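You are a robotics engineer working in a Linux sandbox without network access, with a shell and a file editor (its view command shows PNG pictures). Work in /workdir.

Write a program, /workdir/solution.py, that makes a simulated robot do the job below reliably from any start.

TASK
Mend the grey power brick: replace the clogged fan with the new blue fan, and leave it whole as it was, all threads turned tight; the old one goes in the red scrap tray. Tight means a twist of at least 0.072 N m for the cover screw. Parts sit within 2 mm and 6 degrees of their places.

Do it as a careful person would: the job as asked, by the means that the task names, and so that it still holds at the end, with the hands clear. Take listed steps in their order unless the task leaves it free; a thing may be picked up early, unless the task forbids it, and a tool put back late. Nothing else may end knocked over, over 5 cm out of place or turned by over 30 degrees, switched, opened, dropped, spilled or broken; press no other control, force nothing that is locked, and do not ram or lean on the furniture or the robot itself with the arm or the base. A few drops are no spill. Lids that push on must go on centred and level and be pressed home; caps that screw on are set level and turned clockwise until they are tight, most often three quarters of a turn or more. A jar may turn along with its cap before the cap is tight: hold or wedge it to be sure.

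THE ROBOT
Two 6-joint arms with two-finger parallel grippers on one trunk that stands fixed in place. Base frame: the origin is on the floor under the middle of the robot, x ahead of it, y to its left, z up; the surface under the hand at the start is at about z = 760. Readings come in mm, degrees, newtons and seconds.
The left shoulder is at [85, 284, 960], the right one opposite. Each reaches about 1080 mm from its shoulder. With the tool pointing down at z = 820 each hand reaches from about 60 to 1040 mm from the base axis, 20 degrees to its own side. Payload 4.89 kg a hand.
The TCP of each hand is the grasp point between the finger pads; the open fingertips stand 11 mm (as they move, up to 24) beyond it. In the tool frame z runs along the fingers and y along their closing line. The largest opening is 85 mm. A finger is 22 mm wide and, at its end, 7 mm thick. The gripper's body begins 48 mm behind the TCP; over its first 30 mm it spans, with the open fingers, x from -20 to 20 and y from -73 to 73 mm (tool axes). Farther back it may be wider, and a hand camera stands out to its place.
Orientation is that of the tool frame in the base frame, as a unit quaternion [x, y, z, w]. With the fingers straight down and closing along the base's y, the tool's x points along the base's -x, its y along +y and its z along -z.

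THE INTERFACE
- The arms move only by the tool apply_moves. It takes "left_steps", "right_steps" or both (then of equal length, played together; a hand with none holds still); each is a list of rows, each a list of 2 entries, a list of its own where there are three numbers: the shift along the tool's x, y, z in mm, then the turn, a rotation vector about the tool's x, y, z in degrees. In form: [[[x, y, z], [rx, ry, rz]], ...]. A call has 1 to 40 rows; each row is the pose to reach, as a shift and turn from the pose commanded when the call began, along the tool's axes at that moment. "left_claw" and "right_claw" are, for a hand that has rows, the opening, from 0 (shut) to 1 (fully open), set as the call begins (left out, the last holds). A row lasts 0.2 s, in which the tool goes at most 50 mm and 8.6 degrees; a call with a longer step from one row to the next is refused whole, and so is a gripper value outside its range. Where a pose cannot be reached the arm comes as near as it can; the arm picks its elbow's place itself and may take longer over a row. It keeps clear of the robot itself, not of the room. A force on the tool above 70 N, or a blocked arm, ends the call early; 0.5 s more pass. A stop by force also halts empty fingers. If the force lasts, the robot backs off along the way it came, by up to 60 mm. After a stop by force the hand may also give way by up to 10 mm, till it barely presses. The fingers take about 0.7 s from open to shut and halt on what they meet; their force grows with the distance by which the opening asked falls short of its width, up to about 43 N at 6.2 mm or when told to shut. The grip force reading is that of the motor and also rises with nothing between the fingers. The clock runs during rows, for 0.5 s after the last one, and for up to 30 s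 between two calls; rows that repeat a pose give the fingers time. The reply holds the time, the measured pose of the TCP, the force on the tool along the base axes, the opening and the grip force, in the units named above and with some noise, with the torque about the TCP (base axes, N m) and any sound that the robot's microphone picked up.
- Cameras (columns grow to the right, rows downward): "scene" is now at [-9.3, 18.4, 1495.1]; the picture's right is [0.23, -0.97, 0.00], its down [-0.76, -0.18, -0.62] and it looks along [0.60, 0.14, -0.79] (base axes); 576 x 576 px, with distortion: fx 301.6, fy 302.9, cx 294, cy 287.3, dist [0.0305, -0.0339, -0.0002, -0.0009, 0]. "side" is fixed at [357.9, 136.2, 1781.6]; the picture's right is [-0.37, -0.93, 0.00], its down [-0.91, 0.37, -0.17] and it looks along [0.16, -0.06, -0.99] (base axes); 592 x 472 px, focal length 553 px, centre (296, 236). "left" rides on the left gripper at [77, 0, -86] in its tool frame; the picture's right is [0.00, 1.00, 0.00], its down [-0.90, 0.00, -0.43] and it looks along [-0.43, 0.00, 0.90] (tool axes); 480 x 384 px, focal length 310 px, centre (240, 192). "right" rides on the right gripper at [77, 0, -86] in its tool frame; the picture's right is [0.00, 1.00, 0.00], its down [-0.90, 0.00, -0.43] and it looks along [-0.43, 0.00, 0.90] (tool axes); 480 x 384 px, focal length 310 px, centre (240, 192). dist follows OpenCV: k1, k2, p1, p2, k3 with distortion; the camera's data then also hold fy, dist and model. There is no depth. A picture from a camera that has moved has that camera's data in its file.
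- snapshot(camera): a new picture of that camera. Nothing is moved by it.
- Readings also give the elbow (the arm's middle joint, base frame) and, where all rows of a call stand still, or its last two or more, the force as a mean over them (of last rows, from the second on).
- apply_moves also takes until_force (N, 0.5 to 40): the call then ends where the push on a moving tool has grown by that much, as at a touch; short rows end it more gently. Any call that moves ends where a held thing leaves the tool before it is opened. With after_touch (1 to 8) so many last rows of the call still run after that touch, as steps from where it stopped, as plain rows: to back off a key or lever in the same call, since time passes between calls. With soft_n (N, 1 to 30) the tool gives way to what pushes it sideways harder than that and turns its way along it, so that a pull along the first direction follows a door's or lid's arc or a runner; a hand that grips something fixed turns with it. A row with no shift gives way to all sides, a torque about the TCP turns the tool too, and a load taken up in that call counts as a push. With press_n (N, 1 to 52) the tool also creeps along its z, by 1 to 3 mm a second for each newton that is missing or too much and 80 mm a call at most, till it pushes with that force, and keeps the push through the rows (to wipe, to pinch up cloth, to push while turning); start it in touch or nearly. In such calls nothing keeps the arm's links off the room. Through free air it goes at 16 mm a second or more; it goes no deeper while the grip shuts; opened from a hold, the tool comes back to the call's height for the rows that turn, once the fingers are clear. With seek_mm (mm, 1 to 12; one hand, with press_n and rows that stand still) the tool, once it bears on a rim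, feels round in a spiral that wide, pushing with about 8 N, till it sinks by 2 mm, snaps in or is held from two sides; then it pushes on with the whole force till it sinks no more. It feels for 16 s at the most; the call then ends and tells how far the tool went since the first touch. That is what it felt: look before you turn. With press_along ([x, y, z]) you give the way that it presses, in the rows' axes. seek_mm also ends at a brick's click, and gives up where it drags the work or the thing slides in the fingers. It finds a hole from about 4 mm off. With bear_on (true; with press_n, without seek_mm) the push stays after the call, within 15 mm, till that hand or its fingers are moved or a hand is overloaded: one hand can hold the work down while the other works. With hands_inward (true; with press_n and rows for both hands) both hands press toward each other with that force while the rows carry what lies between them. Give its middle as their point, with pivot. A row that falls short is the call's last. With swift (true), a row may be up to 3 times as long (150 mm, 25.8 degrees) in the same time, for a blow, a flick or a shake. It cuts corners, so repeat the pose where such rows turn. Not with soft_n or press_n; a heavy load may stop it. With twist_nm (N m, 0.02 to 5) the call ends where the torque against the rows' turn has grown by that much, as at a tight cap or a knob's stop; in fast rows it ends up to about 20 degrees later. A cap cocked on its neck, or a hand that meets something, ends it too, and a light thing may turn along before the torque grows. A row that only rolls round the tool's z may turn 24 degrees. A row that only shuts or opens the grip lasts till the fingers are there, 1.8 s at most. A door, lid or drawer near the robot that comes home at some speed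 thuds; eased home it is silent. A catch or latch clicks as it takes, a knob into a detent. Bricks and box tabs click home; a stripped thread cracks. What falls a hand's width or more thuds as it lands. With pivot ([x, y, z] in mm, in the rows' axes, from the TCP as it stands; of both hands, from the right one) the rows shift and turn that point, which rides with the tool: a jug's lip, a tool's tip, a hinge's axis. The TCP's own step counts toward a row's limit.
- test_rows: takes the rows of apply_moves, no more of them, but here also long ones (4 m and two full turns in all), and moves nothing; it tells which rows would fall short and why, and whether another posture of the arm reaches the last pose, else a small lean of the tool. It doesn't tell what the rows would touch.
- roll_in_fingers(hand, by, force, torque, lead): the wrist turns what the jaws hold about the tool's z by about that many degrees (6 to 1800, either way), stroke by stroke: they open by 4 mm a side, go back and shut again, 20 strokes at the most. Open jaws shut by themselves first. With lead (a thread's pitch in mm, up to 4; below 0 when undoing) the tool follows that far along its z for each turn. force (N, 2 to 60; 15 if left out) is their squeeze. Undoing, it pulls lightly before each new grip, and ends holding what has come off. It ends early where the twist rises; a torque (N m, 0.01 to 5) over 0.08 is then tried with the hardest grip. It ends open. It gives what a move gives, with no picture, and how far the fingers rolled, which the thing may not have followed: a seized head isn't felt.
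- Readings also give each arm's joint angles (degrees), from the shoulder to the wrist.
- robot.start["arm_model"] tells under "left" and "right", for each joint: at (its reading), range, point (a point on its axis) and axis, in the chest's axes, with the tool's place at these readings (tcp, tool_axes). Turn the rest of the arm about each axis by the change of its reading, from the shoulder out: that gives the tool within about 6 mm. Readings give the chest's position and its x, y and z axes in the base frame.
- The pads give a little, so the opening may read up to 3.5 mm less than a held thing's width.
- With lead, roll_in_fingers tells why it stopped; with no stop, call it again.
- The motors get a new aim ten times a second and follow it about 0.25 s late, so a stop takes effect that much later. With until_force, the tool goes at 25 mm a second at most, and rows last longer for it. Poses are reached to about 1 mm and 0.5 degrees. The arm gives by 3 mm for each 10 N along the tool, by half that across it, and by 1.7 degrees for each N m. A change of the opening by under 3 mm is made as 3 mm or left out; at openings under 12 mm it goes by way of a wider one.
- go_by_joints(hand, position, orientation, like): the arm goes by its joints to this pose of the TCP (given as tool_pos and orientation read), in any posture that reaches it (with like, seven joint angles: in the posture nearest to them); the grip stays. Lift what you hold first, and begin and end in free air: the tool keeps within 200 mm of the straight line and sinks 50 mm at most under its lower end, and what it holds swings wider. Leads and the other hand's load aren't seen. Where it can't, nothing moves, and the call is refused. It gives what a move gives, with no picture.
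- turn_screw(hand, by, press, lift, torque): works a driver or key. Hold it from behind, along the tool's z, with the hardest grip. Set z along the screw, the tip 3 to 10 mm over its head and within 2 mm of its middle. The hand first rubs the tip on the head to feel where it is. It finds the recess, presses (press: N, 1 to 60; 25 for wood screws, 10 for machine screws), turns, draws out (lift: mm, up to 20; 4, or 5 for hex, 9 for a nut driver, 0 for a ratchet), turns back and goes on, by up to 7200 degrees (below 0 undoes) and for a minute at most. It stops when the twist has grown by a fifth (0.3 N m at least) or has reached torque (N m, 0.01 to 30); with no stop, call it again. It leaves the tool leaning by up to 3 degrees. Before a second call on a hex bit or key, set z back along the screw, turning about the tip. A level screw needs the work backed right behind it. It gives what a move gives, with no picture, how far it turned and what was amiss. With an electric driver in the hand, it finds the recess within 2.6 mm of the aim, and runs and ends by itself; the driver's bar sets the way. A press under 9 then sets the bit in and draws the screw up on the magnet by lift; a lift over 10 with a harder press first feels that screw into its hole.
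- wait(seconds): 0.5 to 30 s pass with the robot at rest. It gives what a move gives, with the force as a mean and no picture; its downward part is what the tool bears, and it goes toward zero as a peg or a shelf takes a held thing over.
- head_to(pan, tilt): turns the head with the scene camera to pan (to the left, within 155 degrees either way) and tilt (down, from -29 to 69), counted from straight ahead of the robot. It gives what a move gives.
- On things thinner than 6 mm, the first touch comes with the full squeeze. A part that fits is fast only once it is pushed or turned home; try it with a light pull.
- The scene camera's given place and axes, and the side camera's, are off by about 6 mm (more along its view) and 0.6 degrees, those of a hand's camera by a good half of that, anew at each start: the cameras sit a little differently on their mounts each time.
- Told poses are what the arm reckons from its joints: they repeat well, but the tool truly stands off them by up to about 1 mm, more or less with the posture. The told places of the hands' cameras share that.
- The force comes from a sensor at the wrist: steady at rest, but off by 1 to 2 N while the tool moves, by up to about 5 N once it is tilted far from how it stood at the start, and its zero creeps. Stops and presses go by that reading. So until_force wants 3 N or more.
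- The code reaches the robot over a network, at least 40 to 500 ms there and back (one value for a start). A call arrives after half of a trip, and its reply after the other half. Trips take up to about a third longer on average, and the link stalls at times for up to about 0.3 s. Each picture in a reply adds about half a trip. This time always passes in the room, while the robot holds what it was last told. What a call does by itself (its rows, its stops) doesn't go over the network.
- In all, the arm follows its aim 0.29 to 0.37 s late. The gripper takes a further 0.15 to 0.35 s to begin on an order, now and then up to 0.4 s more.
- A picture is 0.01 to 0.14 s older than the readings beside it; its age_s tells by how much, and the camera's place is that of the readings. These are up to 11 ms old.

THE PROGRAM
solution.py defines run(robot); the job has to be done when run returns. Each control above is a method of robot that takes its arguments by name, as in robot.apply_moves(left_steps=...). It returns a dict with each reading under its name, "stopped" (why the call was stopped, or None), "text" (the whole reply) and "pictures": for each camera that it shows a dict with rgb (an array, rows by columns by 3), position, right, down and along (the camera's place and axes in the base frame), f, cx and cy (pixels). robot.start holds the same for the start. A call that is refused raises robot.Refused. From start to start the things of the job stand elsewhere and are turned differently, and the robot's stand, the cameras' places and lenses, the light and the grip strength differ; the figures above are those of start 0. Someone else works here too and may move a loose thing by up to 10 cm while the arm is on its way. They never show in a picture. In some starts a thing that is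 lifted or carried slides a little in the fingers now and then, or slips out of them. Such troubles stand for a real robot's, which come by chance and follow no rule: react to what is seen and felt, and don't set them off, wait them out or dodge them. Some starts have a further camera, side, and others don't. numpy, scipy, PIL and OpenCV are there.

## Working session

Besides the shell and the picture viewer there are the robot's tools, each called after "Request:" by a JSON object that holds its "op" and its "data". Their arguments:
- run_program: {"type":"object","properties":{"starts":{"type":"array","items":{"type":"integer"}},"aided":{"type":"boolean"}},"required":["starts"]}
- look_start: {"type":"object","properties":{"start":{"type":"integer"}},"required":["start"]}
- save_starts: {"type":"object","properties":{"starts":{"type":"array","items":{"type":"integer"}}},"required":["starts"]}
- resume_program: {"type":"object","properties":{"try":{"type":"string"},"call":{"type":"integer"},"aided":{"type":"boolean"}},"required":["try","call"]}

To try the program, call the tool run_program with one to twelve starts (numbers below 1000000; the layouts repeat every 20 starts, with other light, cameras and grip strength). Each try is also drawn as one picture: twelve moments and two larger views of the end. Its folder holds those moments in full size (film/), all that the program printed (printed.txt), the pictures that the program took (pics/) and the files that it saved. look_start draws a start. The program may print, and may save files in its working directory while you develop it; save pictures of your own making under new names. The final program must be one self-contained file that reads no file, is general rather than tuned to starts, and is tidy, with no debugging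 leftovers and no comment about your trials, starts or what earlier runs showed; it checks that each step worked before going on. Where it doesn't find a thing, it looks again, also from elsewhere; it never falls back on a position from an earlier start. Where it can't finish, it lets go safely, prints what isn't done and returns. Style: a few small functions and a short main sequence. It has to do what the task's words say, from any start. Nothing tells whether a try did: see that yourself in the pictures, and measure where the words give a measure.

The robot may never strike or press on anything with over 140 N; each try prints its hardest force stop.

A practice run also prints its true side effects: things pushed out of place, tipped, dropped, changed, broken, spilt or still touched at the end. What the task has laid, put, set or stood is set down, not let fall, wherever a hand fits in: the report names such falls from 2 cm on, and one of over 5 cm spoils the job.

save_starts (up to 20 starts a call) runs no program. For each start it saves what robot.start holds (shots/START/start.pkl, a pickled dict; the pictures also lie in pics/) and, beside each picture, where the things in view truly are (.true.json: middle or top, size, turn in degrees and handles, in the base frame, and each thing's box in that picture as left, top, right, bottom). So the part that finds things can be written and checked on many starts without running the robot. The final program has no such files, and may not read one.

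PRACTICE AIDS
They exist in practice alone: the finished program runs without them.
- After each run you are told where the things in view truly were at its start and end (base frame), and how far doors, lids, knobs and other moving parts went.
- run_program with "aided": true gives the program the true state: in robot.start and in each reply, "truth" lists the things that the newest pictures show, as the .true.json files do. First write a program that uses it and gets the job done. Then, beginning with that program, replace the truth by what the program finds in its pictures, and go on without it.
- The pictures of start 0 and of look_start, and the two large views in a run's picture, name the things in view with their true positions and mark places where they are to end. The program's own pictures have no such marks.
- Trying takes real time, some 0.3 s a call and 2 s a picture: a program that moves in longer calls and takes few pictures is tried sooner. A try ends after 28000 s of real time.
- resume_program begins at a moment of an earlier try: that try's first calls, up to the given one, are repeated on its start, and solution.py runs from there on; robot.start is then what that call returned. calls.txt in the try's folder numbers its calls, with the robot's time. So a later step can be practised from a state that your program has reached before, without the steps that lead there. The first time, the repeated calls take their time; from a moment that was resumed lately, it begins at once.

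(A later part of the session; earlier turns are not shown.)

View /workdir/dev/m_side_0.png

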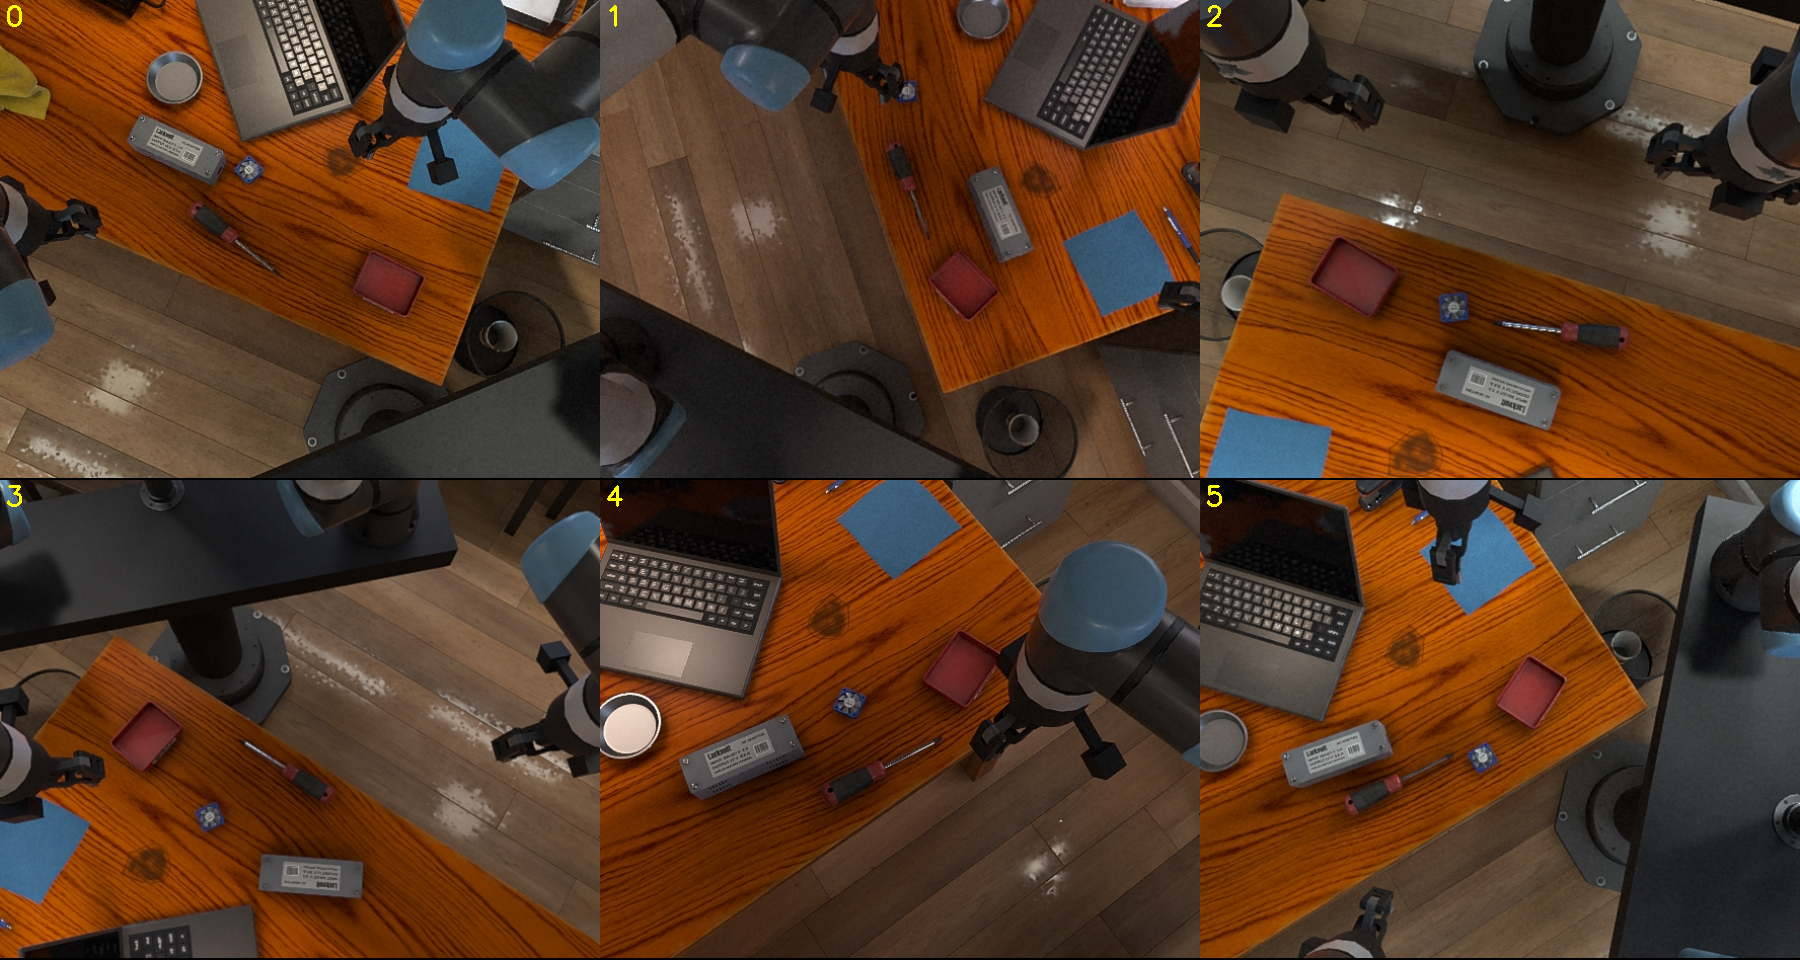

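View /workdir/dev/m_side_6.png

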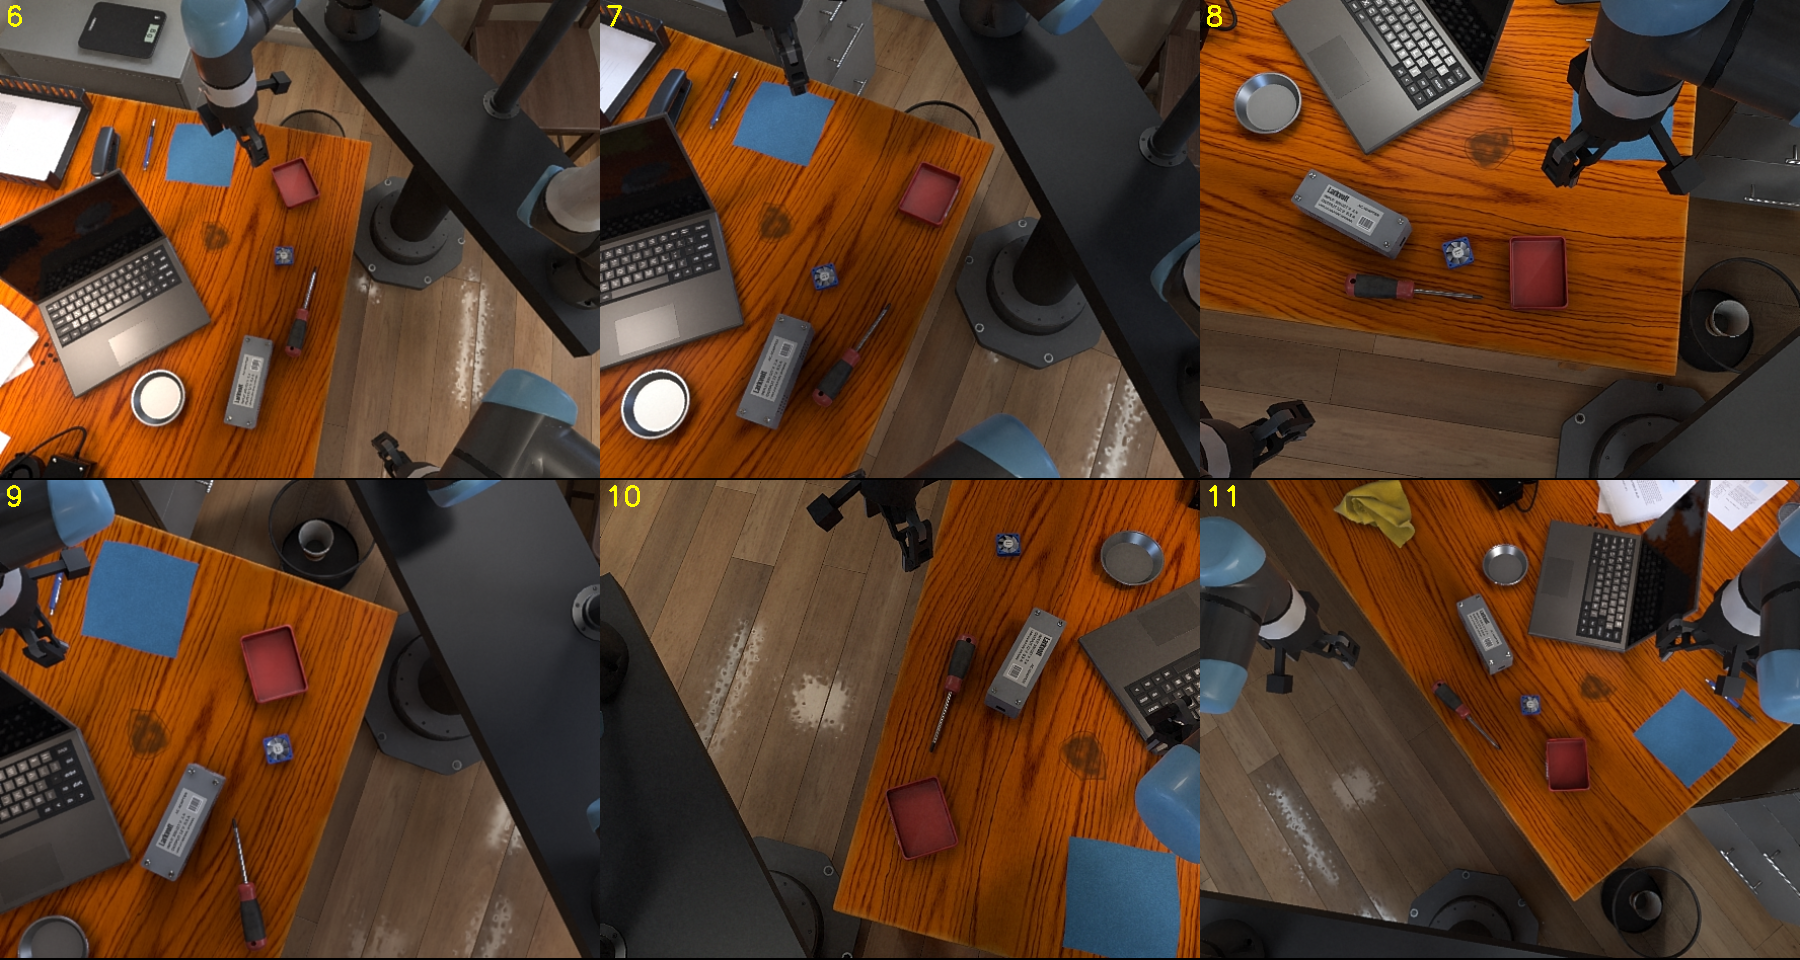

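View /workdir/dev/m_side_12.png

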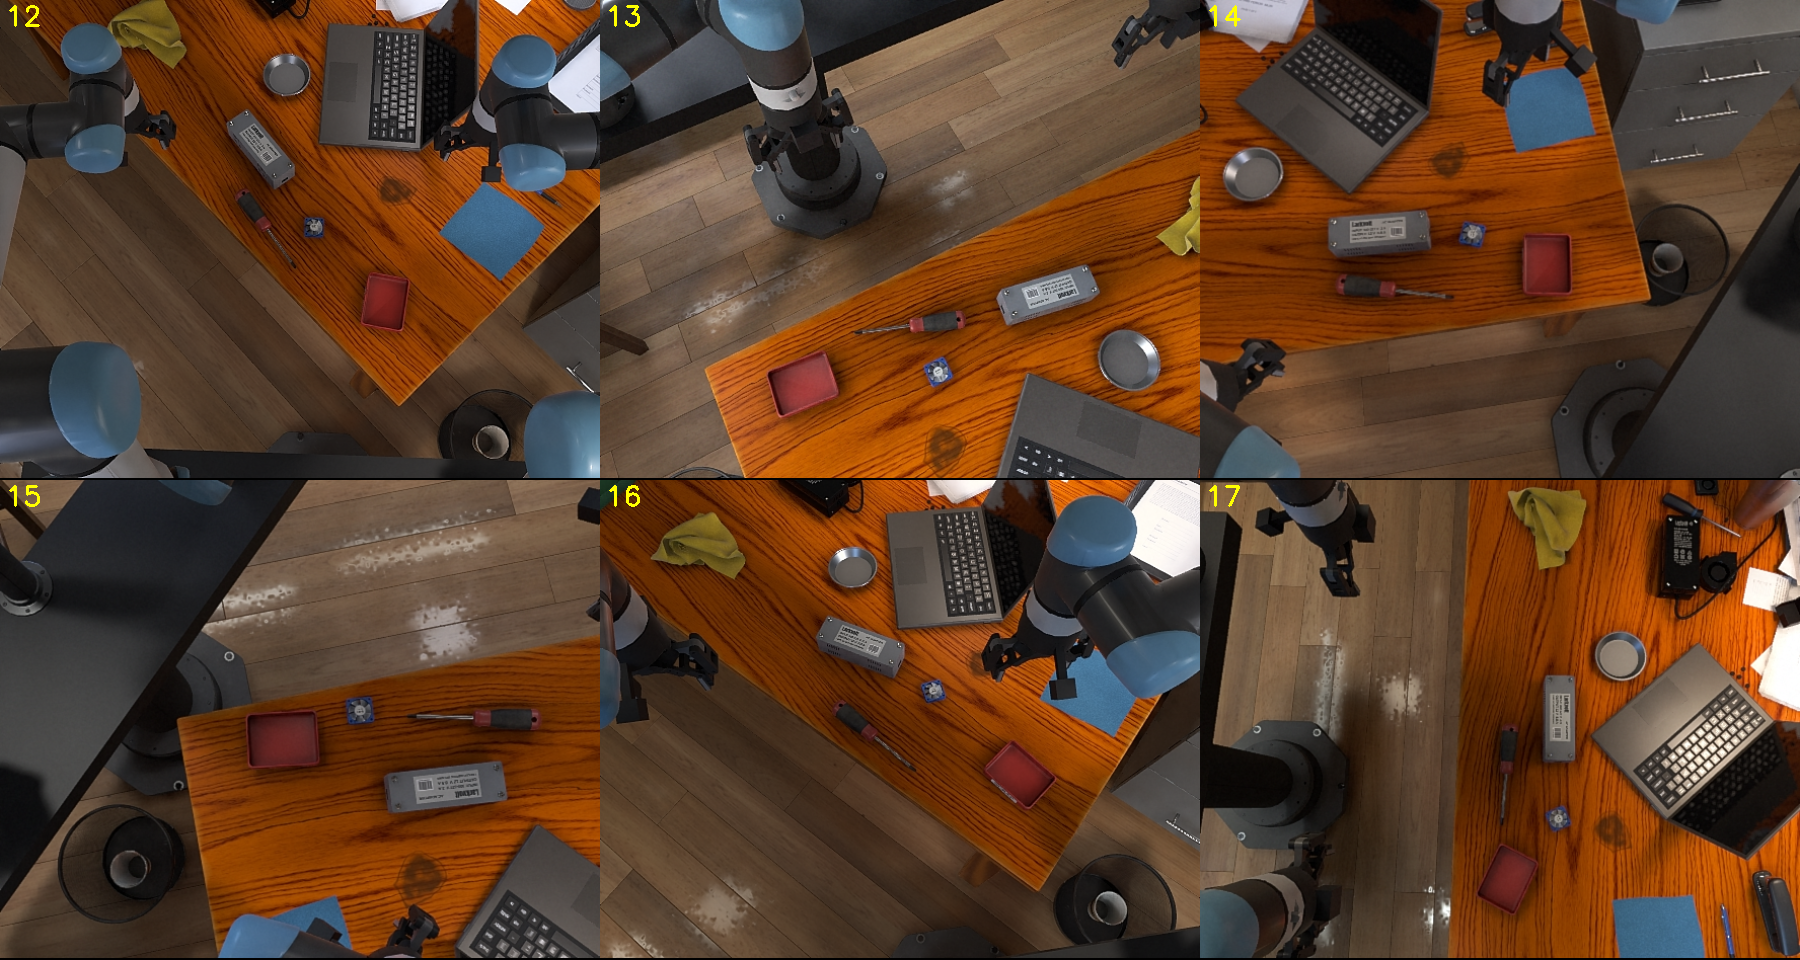

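View /workdir/dev/m_scene_0.png

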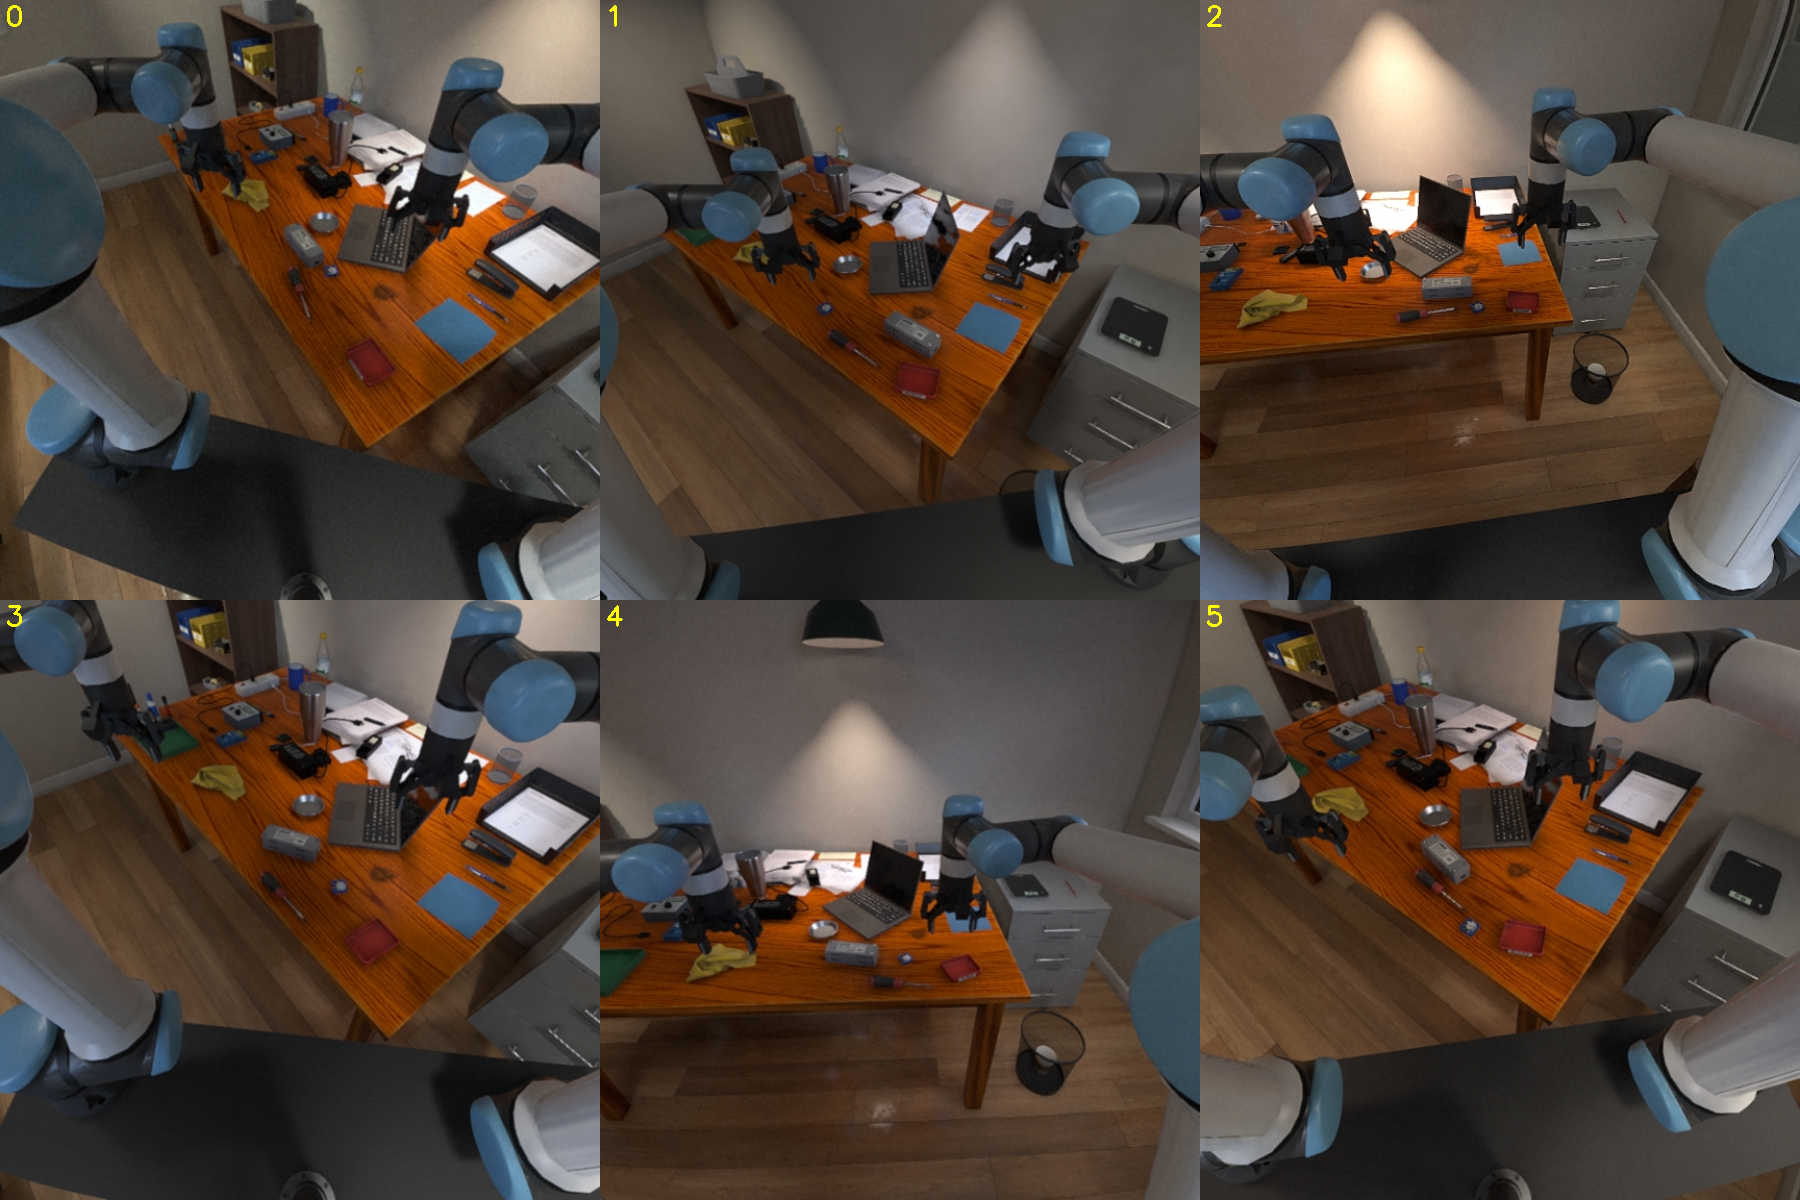

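```bash
cd /workdir; python3 -c "
import pickle,numpy as np,cv2
ims=[]
for s in (19,):
    d=pickle.load(open(f'shots/{s}/start.pkl','rb'))
    for c in ['scene','side','left','right']:
        im=d['pictures'][c]['rgb'][:,:,::-1]; k=np.zeros((576,600,3),np.uint8); k[:im.shape[0],:im.shape[1]]=im; ims.append(k)
cv2.imwrite('dev/a.png',np.vstack([np.hstack(ims[:2]),np.hstack(ims[2:])]))
"
```

```text
(no output)
```

View /workdir/dev/a.png

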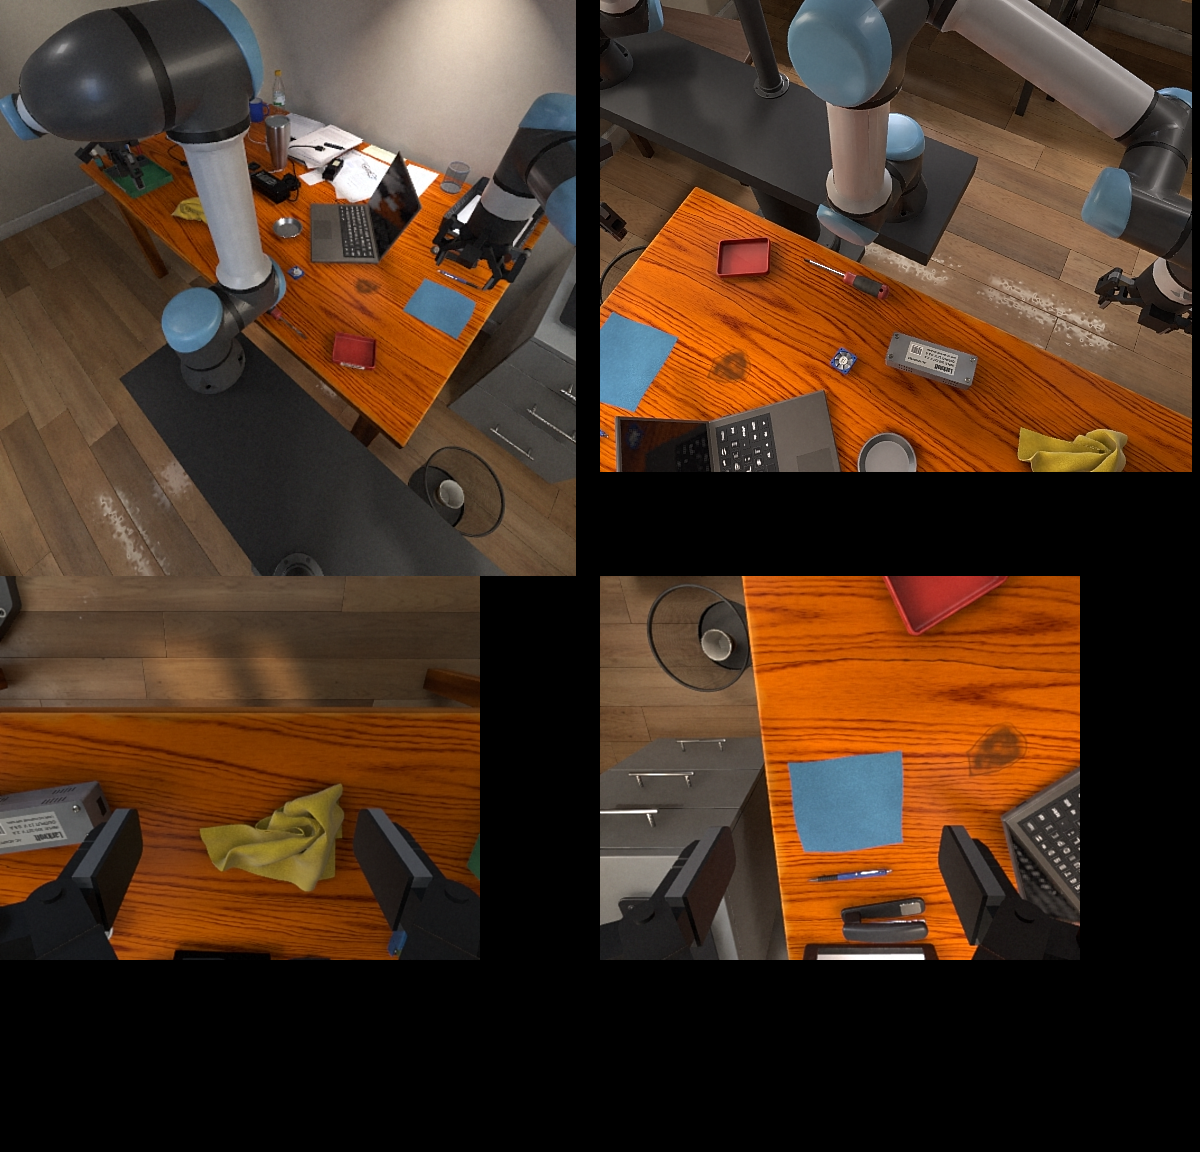

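```bash
cd /workdir; cat > dev/lib0.py <<'E'
import numpy as np, cv2, pickle, os, time
from scipy.spatial.transform import Rotation as Rot
np.set_printoptions(precision=2,suppress=True,linewidth=160)
def down(yaw, pitch=0):
    # tool x points along -heading
    return Rot.from_euler('z',yaw,degrees=True)*Rot.from_quat([0,1,0,0])*Rot.from_euler('y',pitch,degrees=True)
class Arm:
    def __init__(s,robot,side,st): s.robot,s.side,s.st=robot,side,st
    @property
    def p(s): return np.array(s.st['r'][s.side+'_tool_pos'],float)
    @property
    def R(s): return Rot.from_quat(s.st['r'][s.side+'_orientation'])
    def get(s,k): return s.st['r'][s.side+'_'+k]
    def call(s,name,**kw):
        r=getattr(s.robot,name)(**kw)
        s.st['r']=r
        if 'truth' in r and r['truth']: s.st['truth']=r['truth']
        return r
    def rows(s,rows,claw=None,**kw):
        kw[s.side+'_steps']=[[list(map(float,a)),list(map(float,b))] for a,b in rows]
        if claw is not None: kw[s.side+'_claw']=float(np.clip(claw/85,0,1))
        return s.call('apply_moves',**kw)
    def go(s,p=None,R=None,step=40,claw=None,hold=0,**kw):
        p=s.p if p is None else np.array(p,float); R=s.R if R is None else R
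        d=s.R.inv().apply(p-s.p); w=(s.R.inv()*R).as_rotvec(degrees=True)
        n=int(max(1,np.ceil(np.linalg.norm(d)/step),np.ceil(np.linalg.norm(w)/8)))
        rows=[(d*i/n,w*i/n) for i in range(1,n+1)]+[(d,w)]*hold
        return s.rows(rows,claw,**kw)
    def grip(s,mm,n=1): return s.rows([((0,0,0),(0,0,0))]*n,mm)
    def show(s,tag=''):
        r=s.st['r']
        print(tag,'t',r['time_s'],'p',s.p,'rv',(s.R*down(0).inv()).as_rotvec(degrees=True),'F',s.get('contact_force'),'T',s.get('torque'),'open',s.get('opening'),'gf',s.get('grasp_force'),'stop',r['stopped'], {k:v for k,v in r.items() if not k.startswith(('left_','right_','chest','head')) and k not in ('time_s','stopped','text','pictures','truth','arm_model')})
    def snap(s,cam=None):
        return s.call('snapshot',camera=cam or s.side)['pictures'][cam or s.side]
def things(truth,name):
    if isinstance(truth,dict): truth=truth['things']
    return [t for t in truth if t['name']==name]
E
cat > dev/e1.py <<'E'
def run(robot):
    st={'r':robot.start,'truth':robot.start['truth']}
    print(os.getcwd(), type(st['truth']))
    L=Arm(robot,'left',st); R=Arm(robot,'right',st)
    b=things(st['truth'],'grey power brick')[0]; f=things(st['truth'],'new blue fan')[0]
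    c=np.array(b['centre']); yaw=b['yaw']+180
    r=L.go([c[0],c[1],900],down(yaw-90)); print(r['text']); print(r.keys(), r['pictures'].keys())
    L.show()
    L.snap(); print(st['r'].keys()); print(st['r']['text'])
    L.go([c[0],c[1],840],down(yaw-90)); L.show(); L.snap()
    u=np.array([np.cos(np.radians(yaw)),np.sin(np.radians(yaw)),0]); v=np.array([-u[1],u[0],0])
    s=c-76*u+20*v
    L.go([s[0],s[1],835],down(yaw-90),claw=20); L.show(); L.snap()
    L.go([s[0],s[1],835],down(yaw-90),claw=0); L.show(); L.snap()
    L.go([s[0],s[1],900],down(yaw-90),claw=85); L.show()
    L.go([f['centre'][0],f['centre'][1],850],down(f['yaw']-90)); L.snap()
    print(st['truth'])
E
cat dev/lib0.py dev/e1.py > solution.py
```

```text
(no output)
```

Request:
{"op": "run_program", "data": {"starts": [0], "aided": true}}

```text
start 0: the program crashed; ended at 3 s after 2 calls; force stops 0; side effects: none; picture: runs/002_start0/film.png
truly, at the start (base frame, mm): grey power brick middle [759.0, 216.0, 777.0], turned -137.0 degrees; new blue fan middle [681.0, 106.0, 765.0], turned 23.0 degrees; brick cover middle [759.0, 216.0, 797.0], turned -137.0 degrees; cover screw middle [801.0, 282.0, 799.0], turned -137.0 degrees; cover screw middle [828.0, 253.0, 799.0], turned -137.0 degrees; cover screw middle [690.0, 178.0, 799.0], turned -137.0 degrees; cover screw middle [718.0, 149.0, 799.0], turned -137.0 degrees; scrap top [387.0, -52.0, 764.0], turned -138.0 degrees; laptop power button middle [726.0, -90.0, 769.0], slid to -0.0 (shut 0.0, open 2.0); red scrap tray middle [387.0, -52.0, 771.0], turned -138.0 degrees; cleaning cloth middle [553.0, -272.0, 761.0], its own corners [[540.0, -159.0, 761.0], [442.0, -281.0, 761.0], [563.0, -382.0, 761.0], [661.0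, -259.0, 761.0]], 100% lying open; cross screwdriver middle [563.0, 175.0, 775.0], turned -149.0 degrees; laptop lid middle [878.0, -166.0, 881.0], turned to 108.1 degrees (shut 0.0, open 125.0); pen middle [647.0, -364.0, 765.0], turned -127.0 degrees; stapler arm middle [749.0, -383.0, 801.0], turned to -0.0 degrees (shut 0.0, open 9.0); laptop middle [885.0, -21.0, 768.0], turned 177.0 degrees
truly, at the end (base frame, mm): grey power brick middle [759.0, 216.0, 777.0], turned -137.0 degrees; new blue fan middle [681.0, 106.0, 765.0], turned 23.0 degrees; brick cover middle [759.0, 216.0, 797.0], turned -137.0 degrees; cover screw middle [801.0, 282.0, 799.0], turned -137.0 degrees; cover screw middle [828.0, 253.0, 799.0], turned -137.0 degrees; cover screw middle [690.0, 178.0, 799.0], turned -137.0 degrees; cover screw middle [718.0, 149.0, 799.0], turned -137.0 degrees; scrap top [387.0, -52.0, 764.0], turned -138.0 degrees; parts dish middle [902.0, 173.0, 770.0], turned -135.0 degrees; cross screwdriver middle [563.0, 175.0, 775.0], turned -149.0 degrees; laptop middle [885.0, -21.0, 768.0], turned 177.0 degrees; laptop power button middle [726.0, -90.0, 769.0], slid to -0.0 (shut 0.0, open 2.0); red scrap tray middle [387.0, -52.0, 771.0], turned -138.0 degrees; cleaning cloth middle [553.0, -272.0, 761.0], its own corners [[540.0, -159.0, 761.0], [442.0, -281.0, 761.0], [563.0, -382.0, 761.0], [661.0, -259.0, 761.0]], 100% lying open; laptop lid middle [878.0, -166.0, 881.0], turned to 108.1 degrees (shut 0.0, open 125.0); base cover middle [1147.0, 241.0, 800.0], turned -138.0 degrees
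truly, parts that move: laptop power button slides from 0 (shut) to 2 (open) mm: -0 at the start, -0 to -0 on the way, -0 at the end; laptop lid turns from 0 (shut) to 125 (open) degrees: 108.1 at the start, 108.1 to 108.1 on the way, 108.1 at the end; stapler arm turns from 0 (shut) to 9 (open) degrees: -0 at the start, -0 to -0 on the way, -0 at the end
/workdir/runs/002_start0 <class 'list'>
time_s: 2.4
left_tool_pos: [759.1, 215.6, 899.9]
left_orientation: [0.399, 0.917, 0.001, 0.0]
left_contact_force: [0.0, -0.1, 0.3]
left_torque: [0.0, 0.0, 0.0]
left_opening: 85.2
left_grasp_force: 0.0
left_joint angles: [5.7, 37.2, 0.0, 76.4, 113.5, 90.2, -41.2]
left_elbow: [315.1, 387.1, 1298.9]
right_tool_pos: [553.7, -89.0, 1062.9]
right_orientation: [0.0, 1.0, 0.001, 0.0]
right_contact_force: [-0.5, 0.2, -0.2]
right_torque: [-0.03, -0.08, 0.0]
right_opening: 85.2
right_grasp_force: 0.1
right_joint angles: [20.8, 12.7, 0.0, 87.6, 100.2, 89.9, 20.8]
right_elbow: [145.0, -380.1, 1375.0]
left joints allow a turn about the tool's z of: [130.0, -210.0]
chest position: [0.1, -0.2, 960.2]
chest axes: [[1.0, -0.0002, -0.0001], [0.0002, 1.0, 0.0001], [0.0001, -0.0001, 1.0]]
head pan, tilt: [13.5, 51.8]
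dict_keys(['stopped', 'text', 'time_s', 'left_tool_pos', 'left_orientation', 'left_contact_force', 'left_torque', 'left_opening', 'left_grasp_force', 'left_joint angles', 'left_elbow', 'right_tool_pos', 'right_orientation', 'right_contact_force', 'right_torque', 'right_opening', 'right_grasp_force', 'right_joint angles', 'right_elbow', "left joints allow a turn about the tool's z of", 'chest position', 'chest axes', 'head pan, tilt', 'truth', 'pictures']) dict_keys([])
 t 2.4 p [759.1 215.6 899.9] rv [  0.12   0.   -47.03] F [0.0, -0.1, 0.3] T [0.0, 0.0, 0.0] open 85.2 gf 0.0 stop None {"left joints allow a turn about the tool's z of": [130.0, -210.0]}
dict_keys(['stopped', 'text', 'taken', 'truth', 'pictures'])
taken
Traceback (most recent call last):
  File "solution.py", line 47, in run
    L.go([c[0],c[1],840],down(yaw-90)); L.show(); L.snap()
    ~~~~^^^^^^^^^^^^^^^^^^^^^^^^^^^^^^
  File "solution.py", line 25, in go
    d=s.R.inv().apply(p-s.p); w=(s.R.inv()*R).as_rotvec(degrees=True)
      ^^^
  File "solution.py", line 12, in R
    def R(s): return Rot.from_quat(s.st['r'][s.side+'_orientation'])
                                   ~~~~~~~~~^^^^^^^^^^^^^^^^^^^^^^^
KeyError: 'left_orientation'
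```

```bash
cd /workdir; python3 - <<'E'
s=open('dev/lib0.py').read()
s=s.replace("        s.st['r']=r\n","        if 'time_s' in r: s.st['r']=r\n")
open('dev/lib0.py','w').write(s)
s=open('dev/e1.py').read()
s=s.replace("print(r['text']); print(r.keys(), r['pictures'].keys())","").replace("print(st['r'].keys()); print(st['r']['text'])","").replace("    print(st['truth'])\n","")
open('dev/e1.py','w').write(s)
E
cat dev/lib0.py dev/e1.py > solution.py; ls -R runs | head -40; cat runs/002_start0/calls.txt
```

```text
runs:
002_start0

runs/002_start0:
calls.txt
film
film.png
pics
printed.txt
solution.py

runs/002_start0/film:
00_0s.png
01_0s.png
02_0s.png
03_0s.png
04_0s.png
05_0s.png
06_3s.png
07_3s.png
08_3s.png
09_3s.png
10_3s.png
11_3s.png

runs/002_start0/pics:
000_left.json
000_left.png
000_right.json
000_right.png
000_scene.json
000_scene.png
000_side.json
000_side.png
002_left.json
002_left.png
1 2.4 s apply_moves
2 2.6 s snapshot
```

Request:
{"op": "run_program", "data": {"starts": [0], "aided": true}}

```text
start 0: the program ran to its end; ended at 11 s after 11 calls; force stops 0; side effects: none; picture: runs/003_start0/film.png
truly, at the start (base frame, mm): grey power brick middle [759.0, 216.0, 777.0], turned -137.0 degrees; new blue fan middle [681.0, 106.0, 765.0], turned 23.0 degrees; brick cover middle [759.0, 216.0, 797.0], turned -137.0 degrees; cover screw middle [801.0, 282.0, 799.0], turned -137.0 degrees; cover screw middle [828.0, 253.0, 799.0], turned -137.0 degrees; cover screw middle [690.0, 178.0, 799.0], turned -137.0 degrees; cover screw middle [718.0, 149.0, 799.0], turned -137.0 degrees; scrap top [387.0, -52.0, 764.0], turned -138.0 degrees; laptop power button middle [726.0, -90.0, 769.0], slid to -0.0 (shut 0.0,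 open 2.0); red scrap tray middle [387.0, -52.0, 771.0], turned -138.0 degrees; cleaning cloth middle [553.0, -272.0, 761.0], its own corners [[540.0, -159.0, 761.0], [442.0, -281.0, 761.0], [563.0, -382.0, 761.0], [661.0, -259.0, 761.0]], 100% lying open; cross screwdriver middle [563.0, 175.0, 775.0], turned -149.0 degrees; laptop lid middle [878.0, -166.0, 881.0], turned to 108.1 degrees (shut 0.0, open 125.0); pen middle [647.0, -364.0, 765.0], turned -127.0 degrees; stapler arm middle [749.0, -383.0, 801.0], turned to -0.0 degrees (shut 0.0, open 9.0); laptop middle [885.0, -21.0, 768.0], turned 177.0 degrees
truly, at the end (base frame, mm): grey power brick middle [759.0, 216.0, 777.0], turned -137.0 degrees; new blue fan middle [681.0, 106.0, 765.0], turned 23.0 degrees; brick cover middle [759.0, 216.0, 797.0], turned -137.0 degrees; cover screw middle [690.0, 178.0, 799.0], turned -137.0 degrees; cover screw middle [718.0, 149.0, 799.0], turned -137.0 degrees; scrap top [387.0, -52.0, 764.0], turned -138.0 degrees; cross screwdriver middle [563.0, 175.0, 775.0], turned -149.0 degrees; laptop power button middle [726.0, -90.0, 769.0], slid to -0.0 (shut 0.0, open 2.0); parts dish middle [902.0, 173.0, 770.0], turned -135.0 degrees; laptop middle [885.0, -21.0, 768.0], turned 177.0 degrees; laptop lid middle [878.0, -166.0, 881.0], turned to 108.1 degrees (shut 0.0, open 125.0); red scrap tray middle [387.0, -52.0, 771.0], turned -138.0 degrees; cleaning cloth middle [553.0, -272.0, 761.0], its own corners [[540.0, -159.0, 761.0], [442.0, -281.0, 761.0], [563.0, -382.0, 761.0], [661.0, -259.0, 761.0]], 100% lying open; pen middle [647.0, -364.0, 765.0], turned -127.0 degrees; stapler arm middle [749.0, -383.0, 801.0], turned to -0.0 degrees (shut 0.0, open 9.0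)
truly, parts that move: laptop power button slides from 0 (shut) to 2 (open) mm: -0 at the start, -0 to -0 on the way, -0 at the end; laptop lid turns from 0 (shut) to 125 (open) degrees: 108.1 at the start, 108.1 to 108.1 on the way, 108.1 at the end; stapler arm turns from 0 (shut) to 9 (open) degrees: -0 at the start, -0 to -0 on the way, -0 at the end
/workdir/runs/003_start0 <class 'list'>
 t 2.4 p [758.6 215.  899.8] rv [  0.12   0.   -47.03] F [0.1, -0.3, 0.3] T [0.02, 0.0, 0.0] open 85.2 gf 0.0 stop None {"left joints allow a turn about the tool's z of": [130.0, -210.0]}
 t 3.8 p [759.1 216.3 840.1] rv [  0.    -0.12 -47.03] F [-0.1, 0.4, 0.4] T [-0.03, -0.02, 0.0] open 85.2 gf 0.1 stop None {"left joints allow a turn about the tool's z of": [130.0, -210.0]}
 t 5.7 p [689.7 179.8 835.4] rv [ -0.24   0.12 -47.03] F [0.1, 0.2, 0.0] T [-0.02, 0.01, 0.0] open 20.4 gf 0.1 stop None {"left joints allow a turn about the tool's z of": [130.0, -210.0]}
 t 7.4 p [690.1 178.4 835.7] rv [  0.    -0.24 -47.03] F [-0.7, 0.2, 3.0] T [0.02, 0.07, 0.01] open 0.0 gf 32.2 stop None {"left joints allow a turn about the tool's z of": [130.0, -210.0]}
 t 9.4 p [689.8 178.5 899.1] rv [  0.     0.12 -46.92] F [-0.3, 0.4, -0.2] T [-0.04, -0.04, -0.02] open 85.2 gf 0.1 stop None {"left joints allow a turn about the tool's z of": [130.0, -210.0]}
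```

```bash
cd /workdir; cat > dev/mk.py <<'E'
import sys,cv2,numpy as np,glob
# usage: mk.py out scale cols files...
out,sc,cols=sys.argv[1],float(sys.argv[2]),int(sys.argv[3])
ims=[]
for f in sys.argv[4:]:
    crop=None
    if '@' in f: f,c=f.split('@'); crop=list(map(int,c.split(',')))
    im=cv2.imread(f)
    if crop: im=im[crop[1]:crop[3],crop[0]:crop[2]]
    im=cv2.resize(im,None,fx=sc,fy=sc,interpolation=cv2.INTER_CUBIC if sc>1 else cv2.INTER_AREA)
    cv2.putText(im,f.split('/')[-1][:-4],(3,14),0,0.5,(0,255,255),1); ims.append(im)
H=max(i.shape[0] for i in ims);W=max(i.shape[1] for i in ims)
rows=(len(ims)+cols-1)//cols
M=np.zeros((rows*H,cols*W,3),np.uint8)
for k,i in enumerate(ims): M[k//cols*H:k//cols*H+i.shape[0],k%cols*W:k%cols*W+i.shape[1]]=i
cv2.imwrite(out,M)
E
ls runs/003_start0/pics; python3 dev/mk.py dev/a.png 1.5 3 $(ls runs/003_start0/pics/*_left.png | tail -n +2); cat runs/003_start0/pics/006_left.json;  cat runs/003_start0/pics/008_left.json
```

```text
000_left.json
000_left.png
000_right.json
000_right.png
000_scene.json
000_scene.png
000_side.json
000_side.png
002_left.json
002_left.png
004_left.json
004_left.png
007_left.json
007_left.png
009_left.json
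009_left.png
013_left.json
013_left.pngcat: runs/003_start0/pics/006_left.json: No such file or directory
cat: runs/003_start0/pics/008_left.json: No such file or directory
```

View /workdir/dev/a.png

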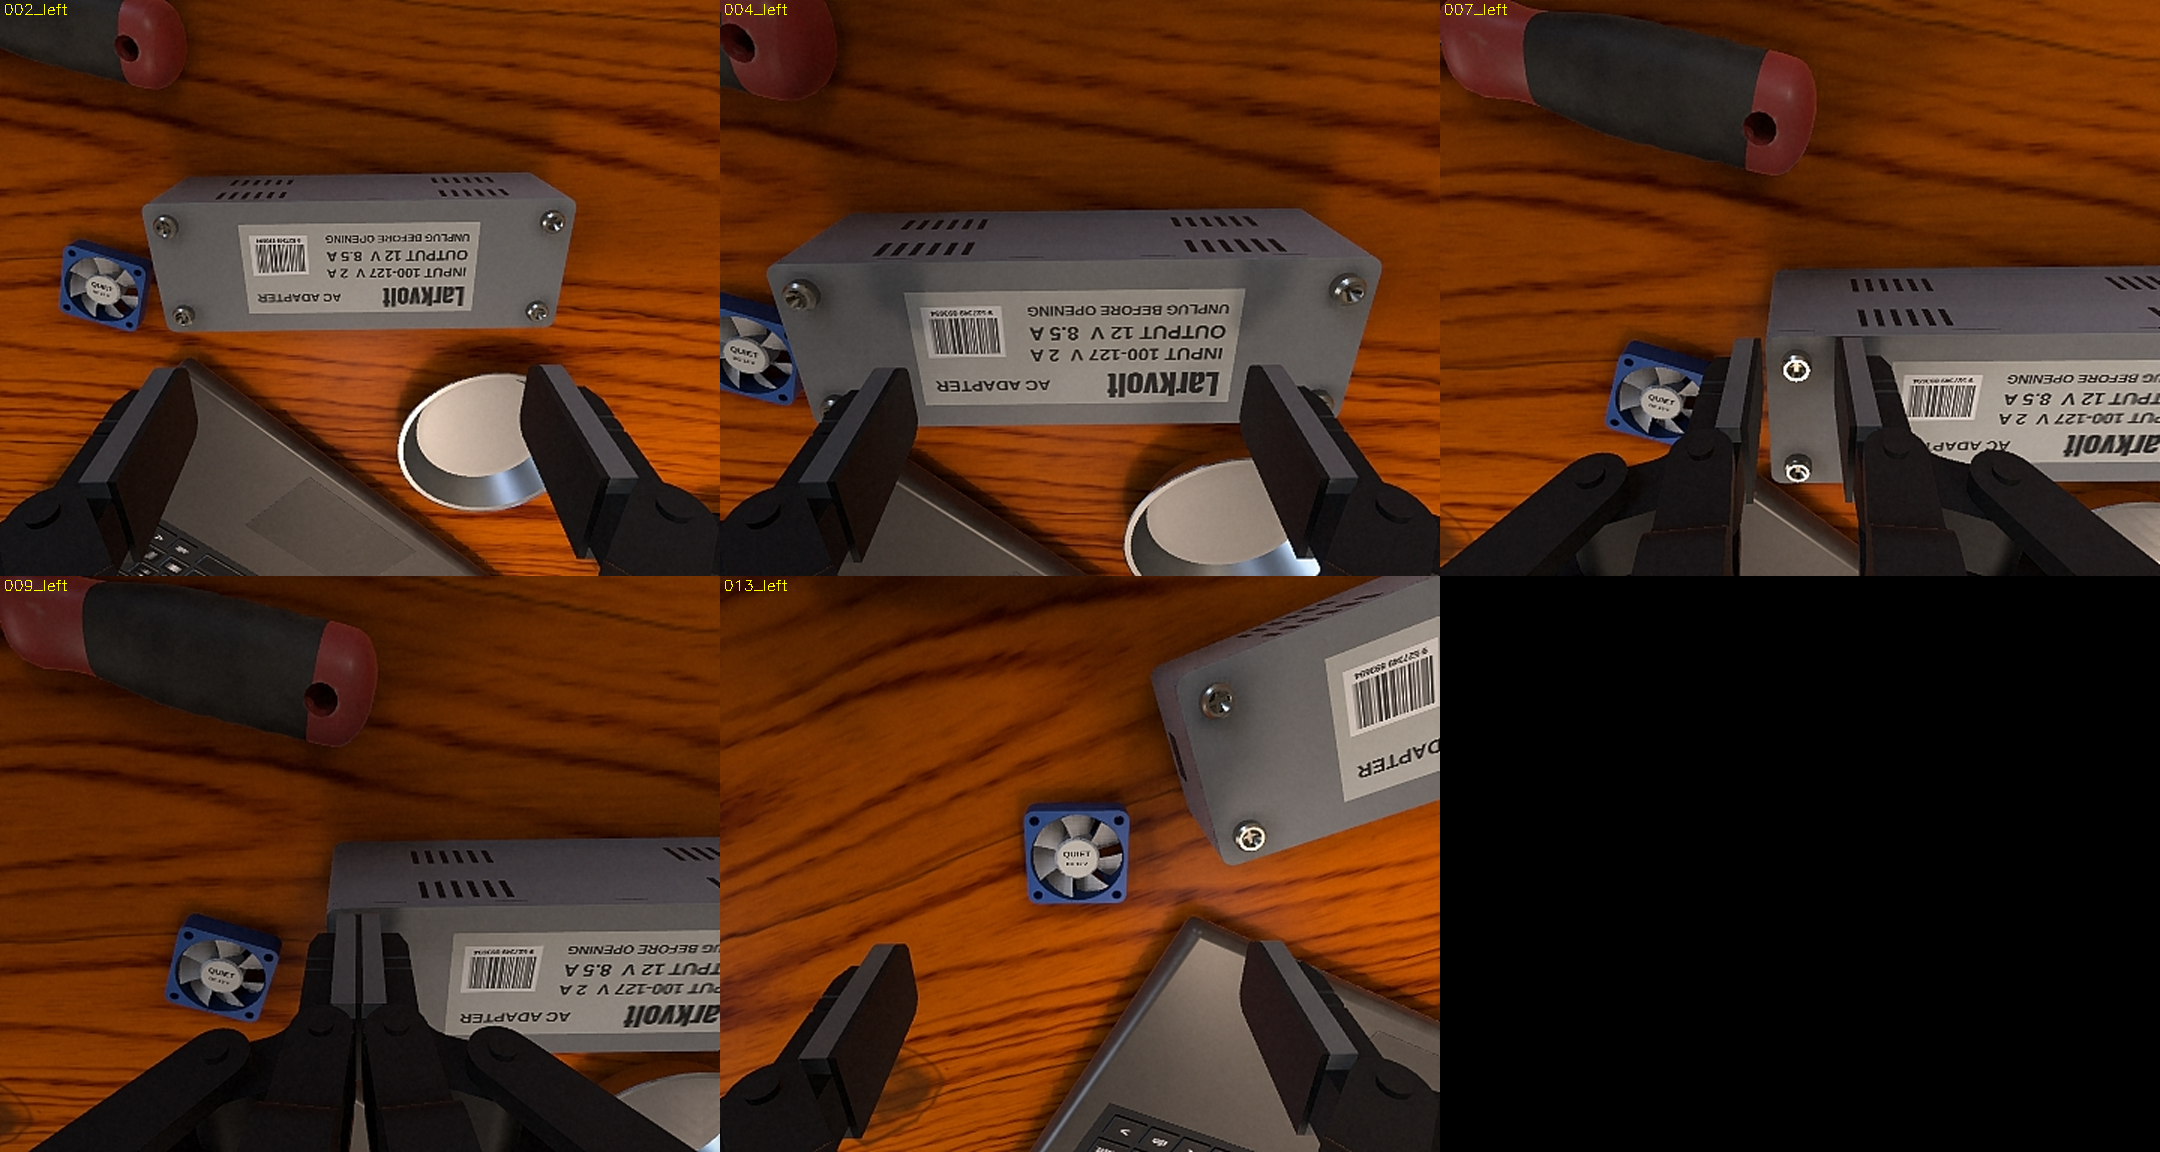

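```bash
cd /workdir; cat > dev/e1.py <<'E'
def screws(r): return [(t['centre'],t['yaw'],t['tilt'],t['foot_top_z']) for t in r['truth'] if 'screw' in t['name'] and 'driver' not in t['name'] or 'power brick' in t['name']]
def run(robot):
    st={'r':robot.start,'truth':robot.start['truth']}
    L=Arm(robot,'left',st); R=Arm(robot,'right',st)
    s=np.array([690.,178.,0]); yaw=-47
    L.go([s[0],s[1],850],down(yaw),claw=18); L.show()
    L.go([s[0],s[1],840],down(yaw)); L.show()
    L.go([s[0],s[1],825],down(yaw),step=1,until_force=4); L.show('touch')
    r=L.call('wait',seconds=0.5); L.show('wait')
    L.rows([((0,0,-1.5),(0,0,0))]); L.show('back')
    L.snap()
    for i in range(5):
        r=L.call('roll_in_fingers',hand='left',by=-720,force=40,lead=-0.7); L.show('roll')
        print(r['text'][:400] if i else r['text'])
        L.snap(); print(screws({'truth':st['truth']}))
E
cat dev/lib0.py dev/e1.py > solution.py
```

```text
(no output)
```

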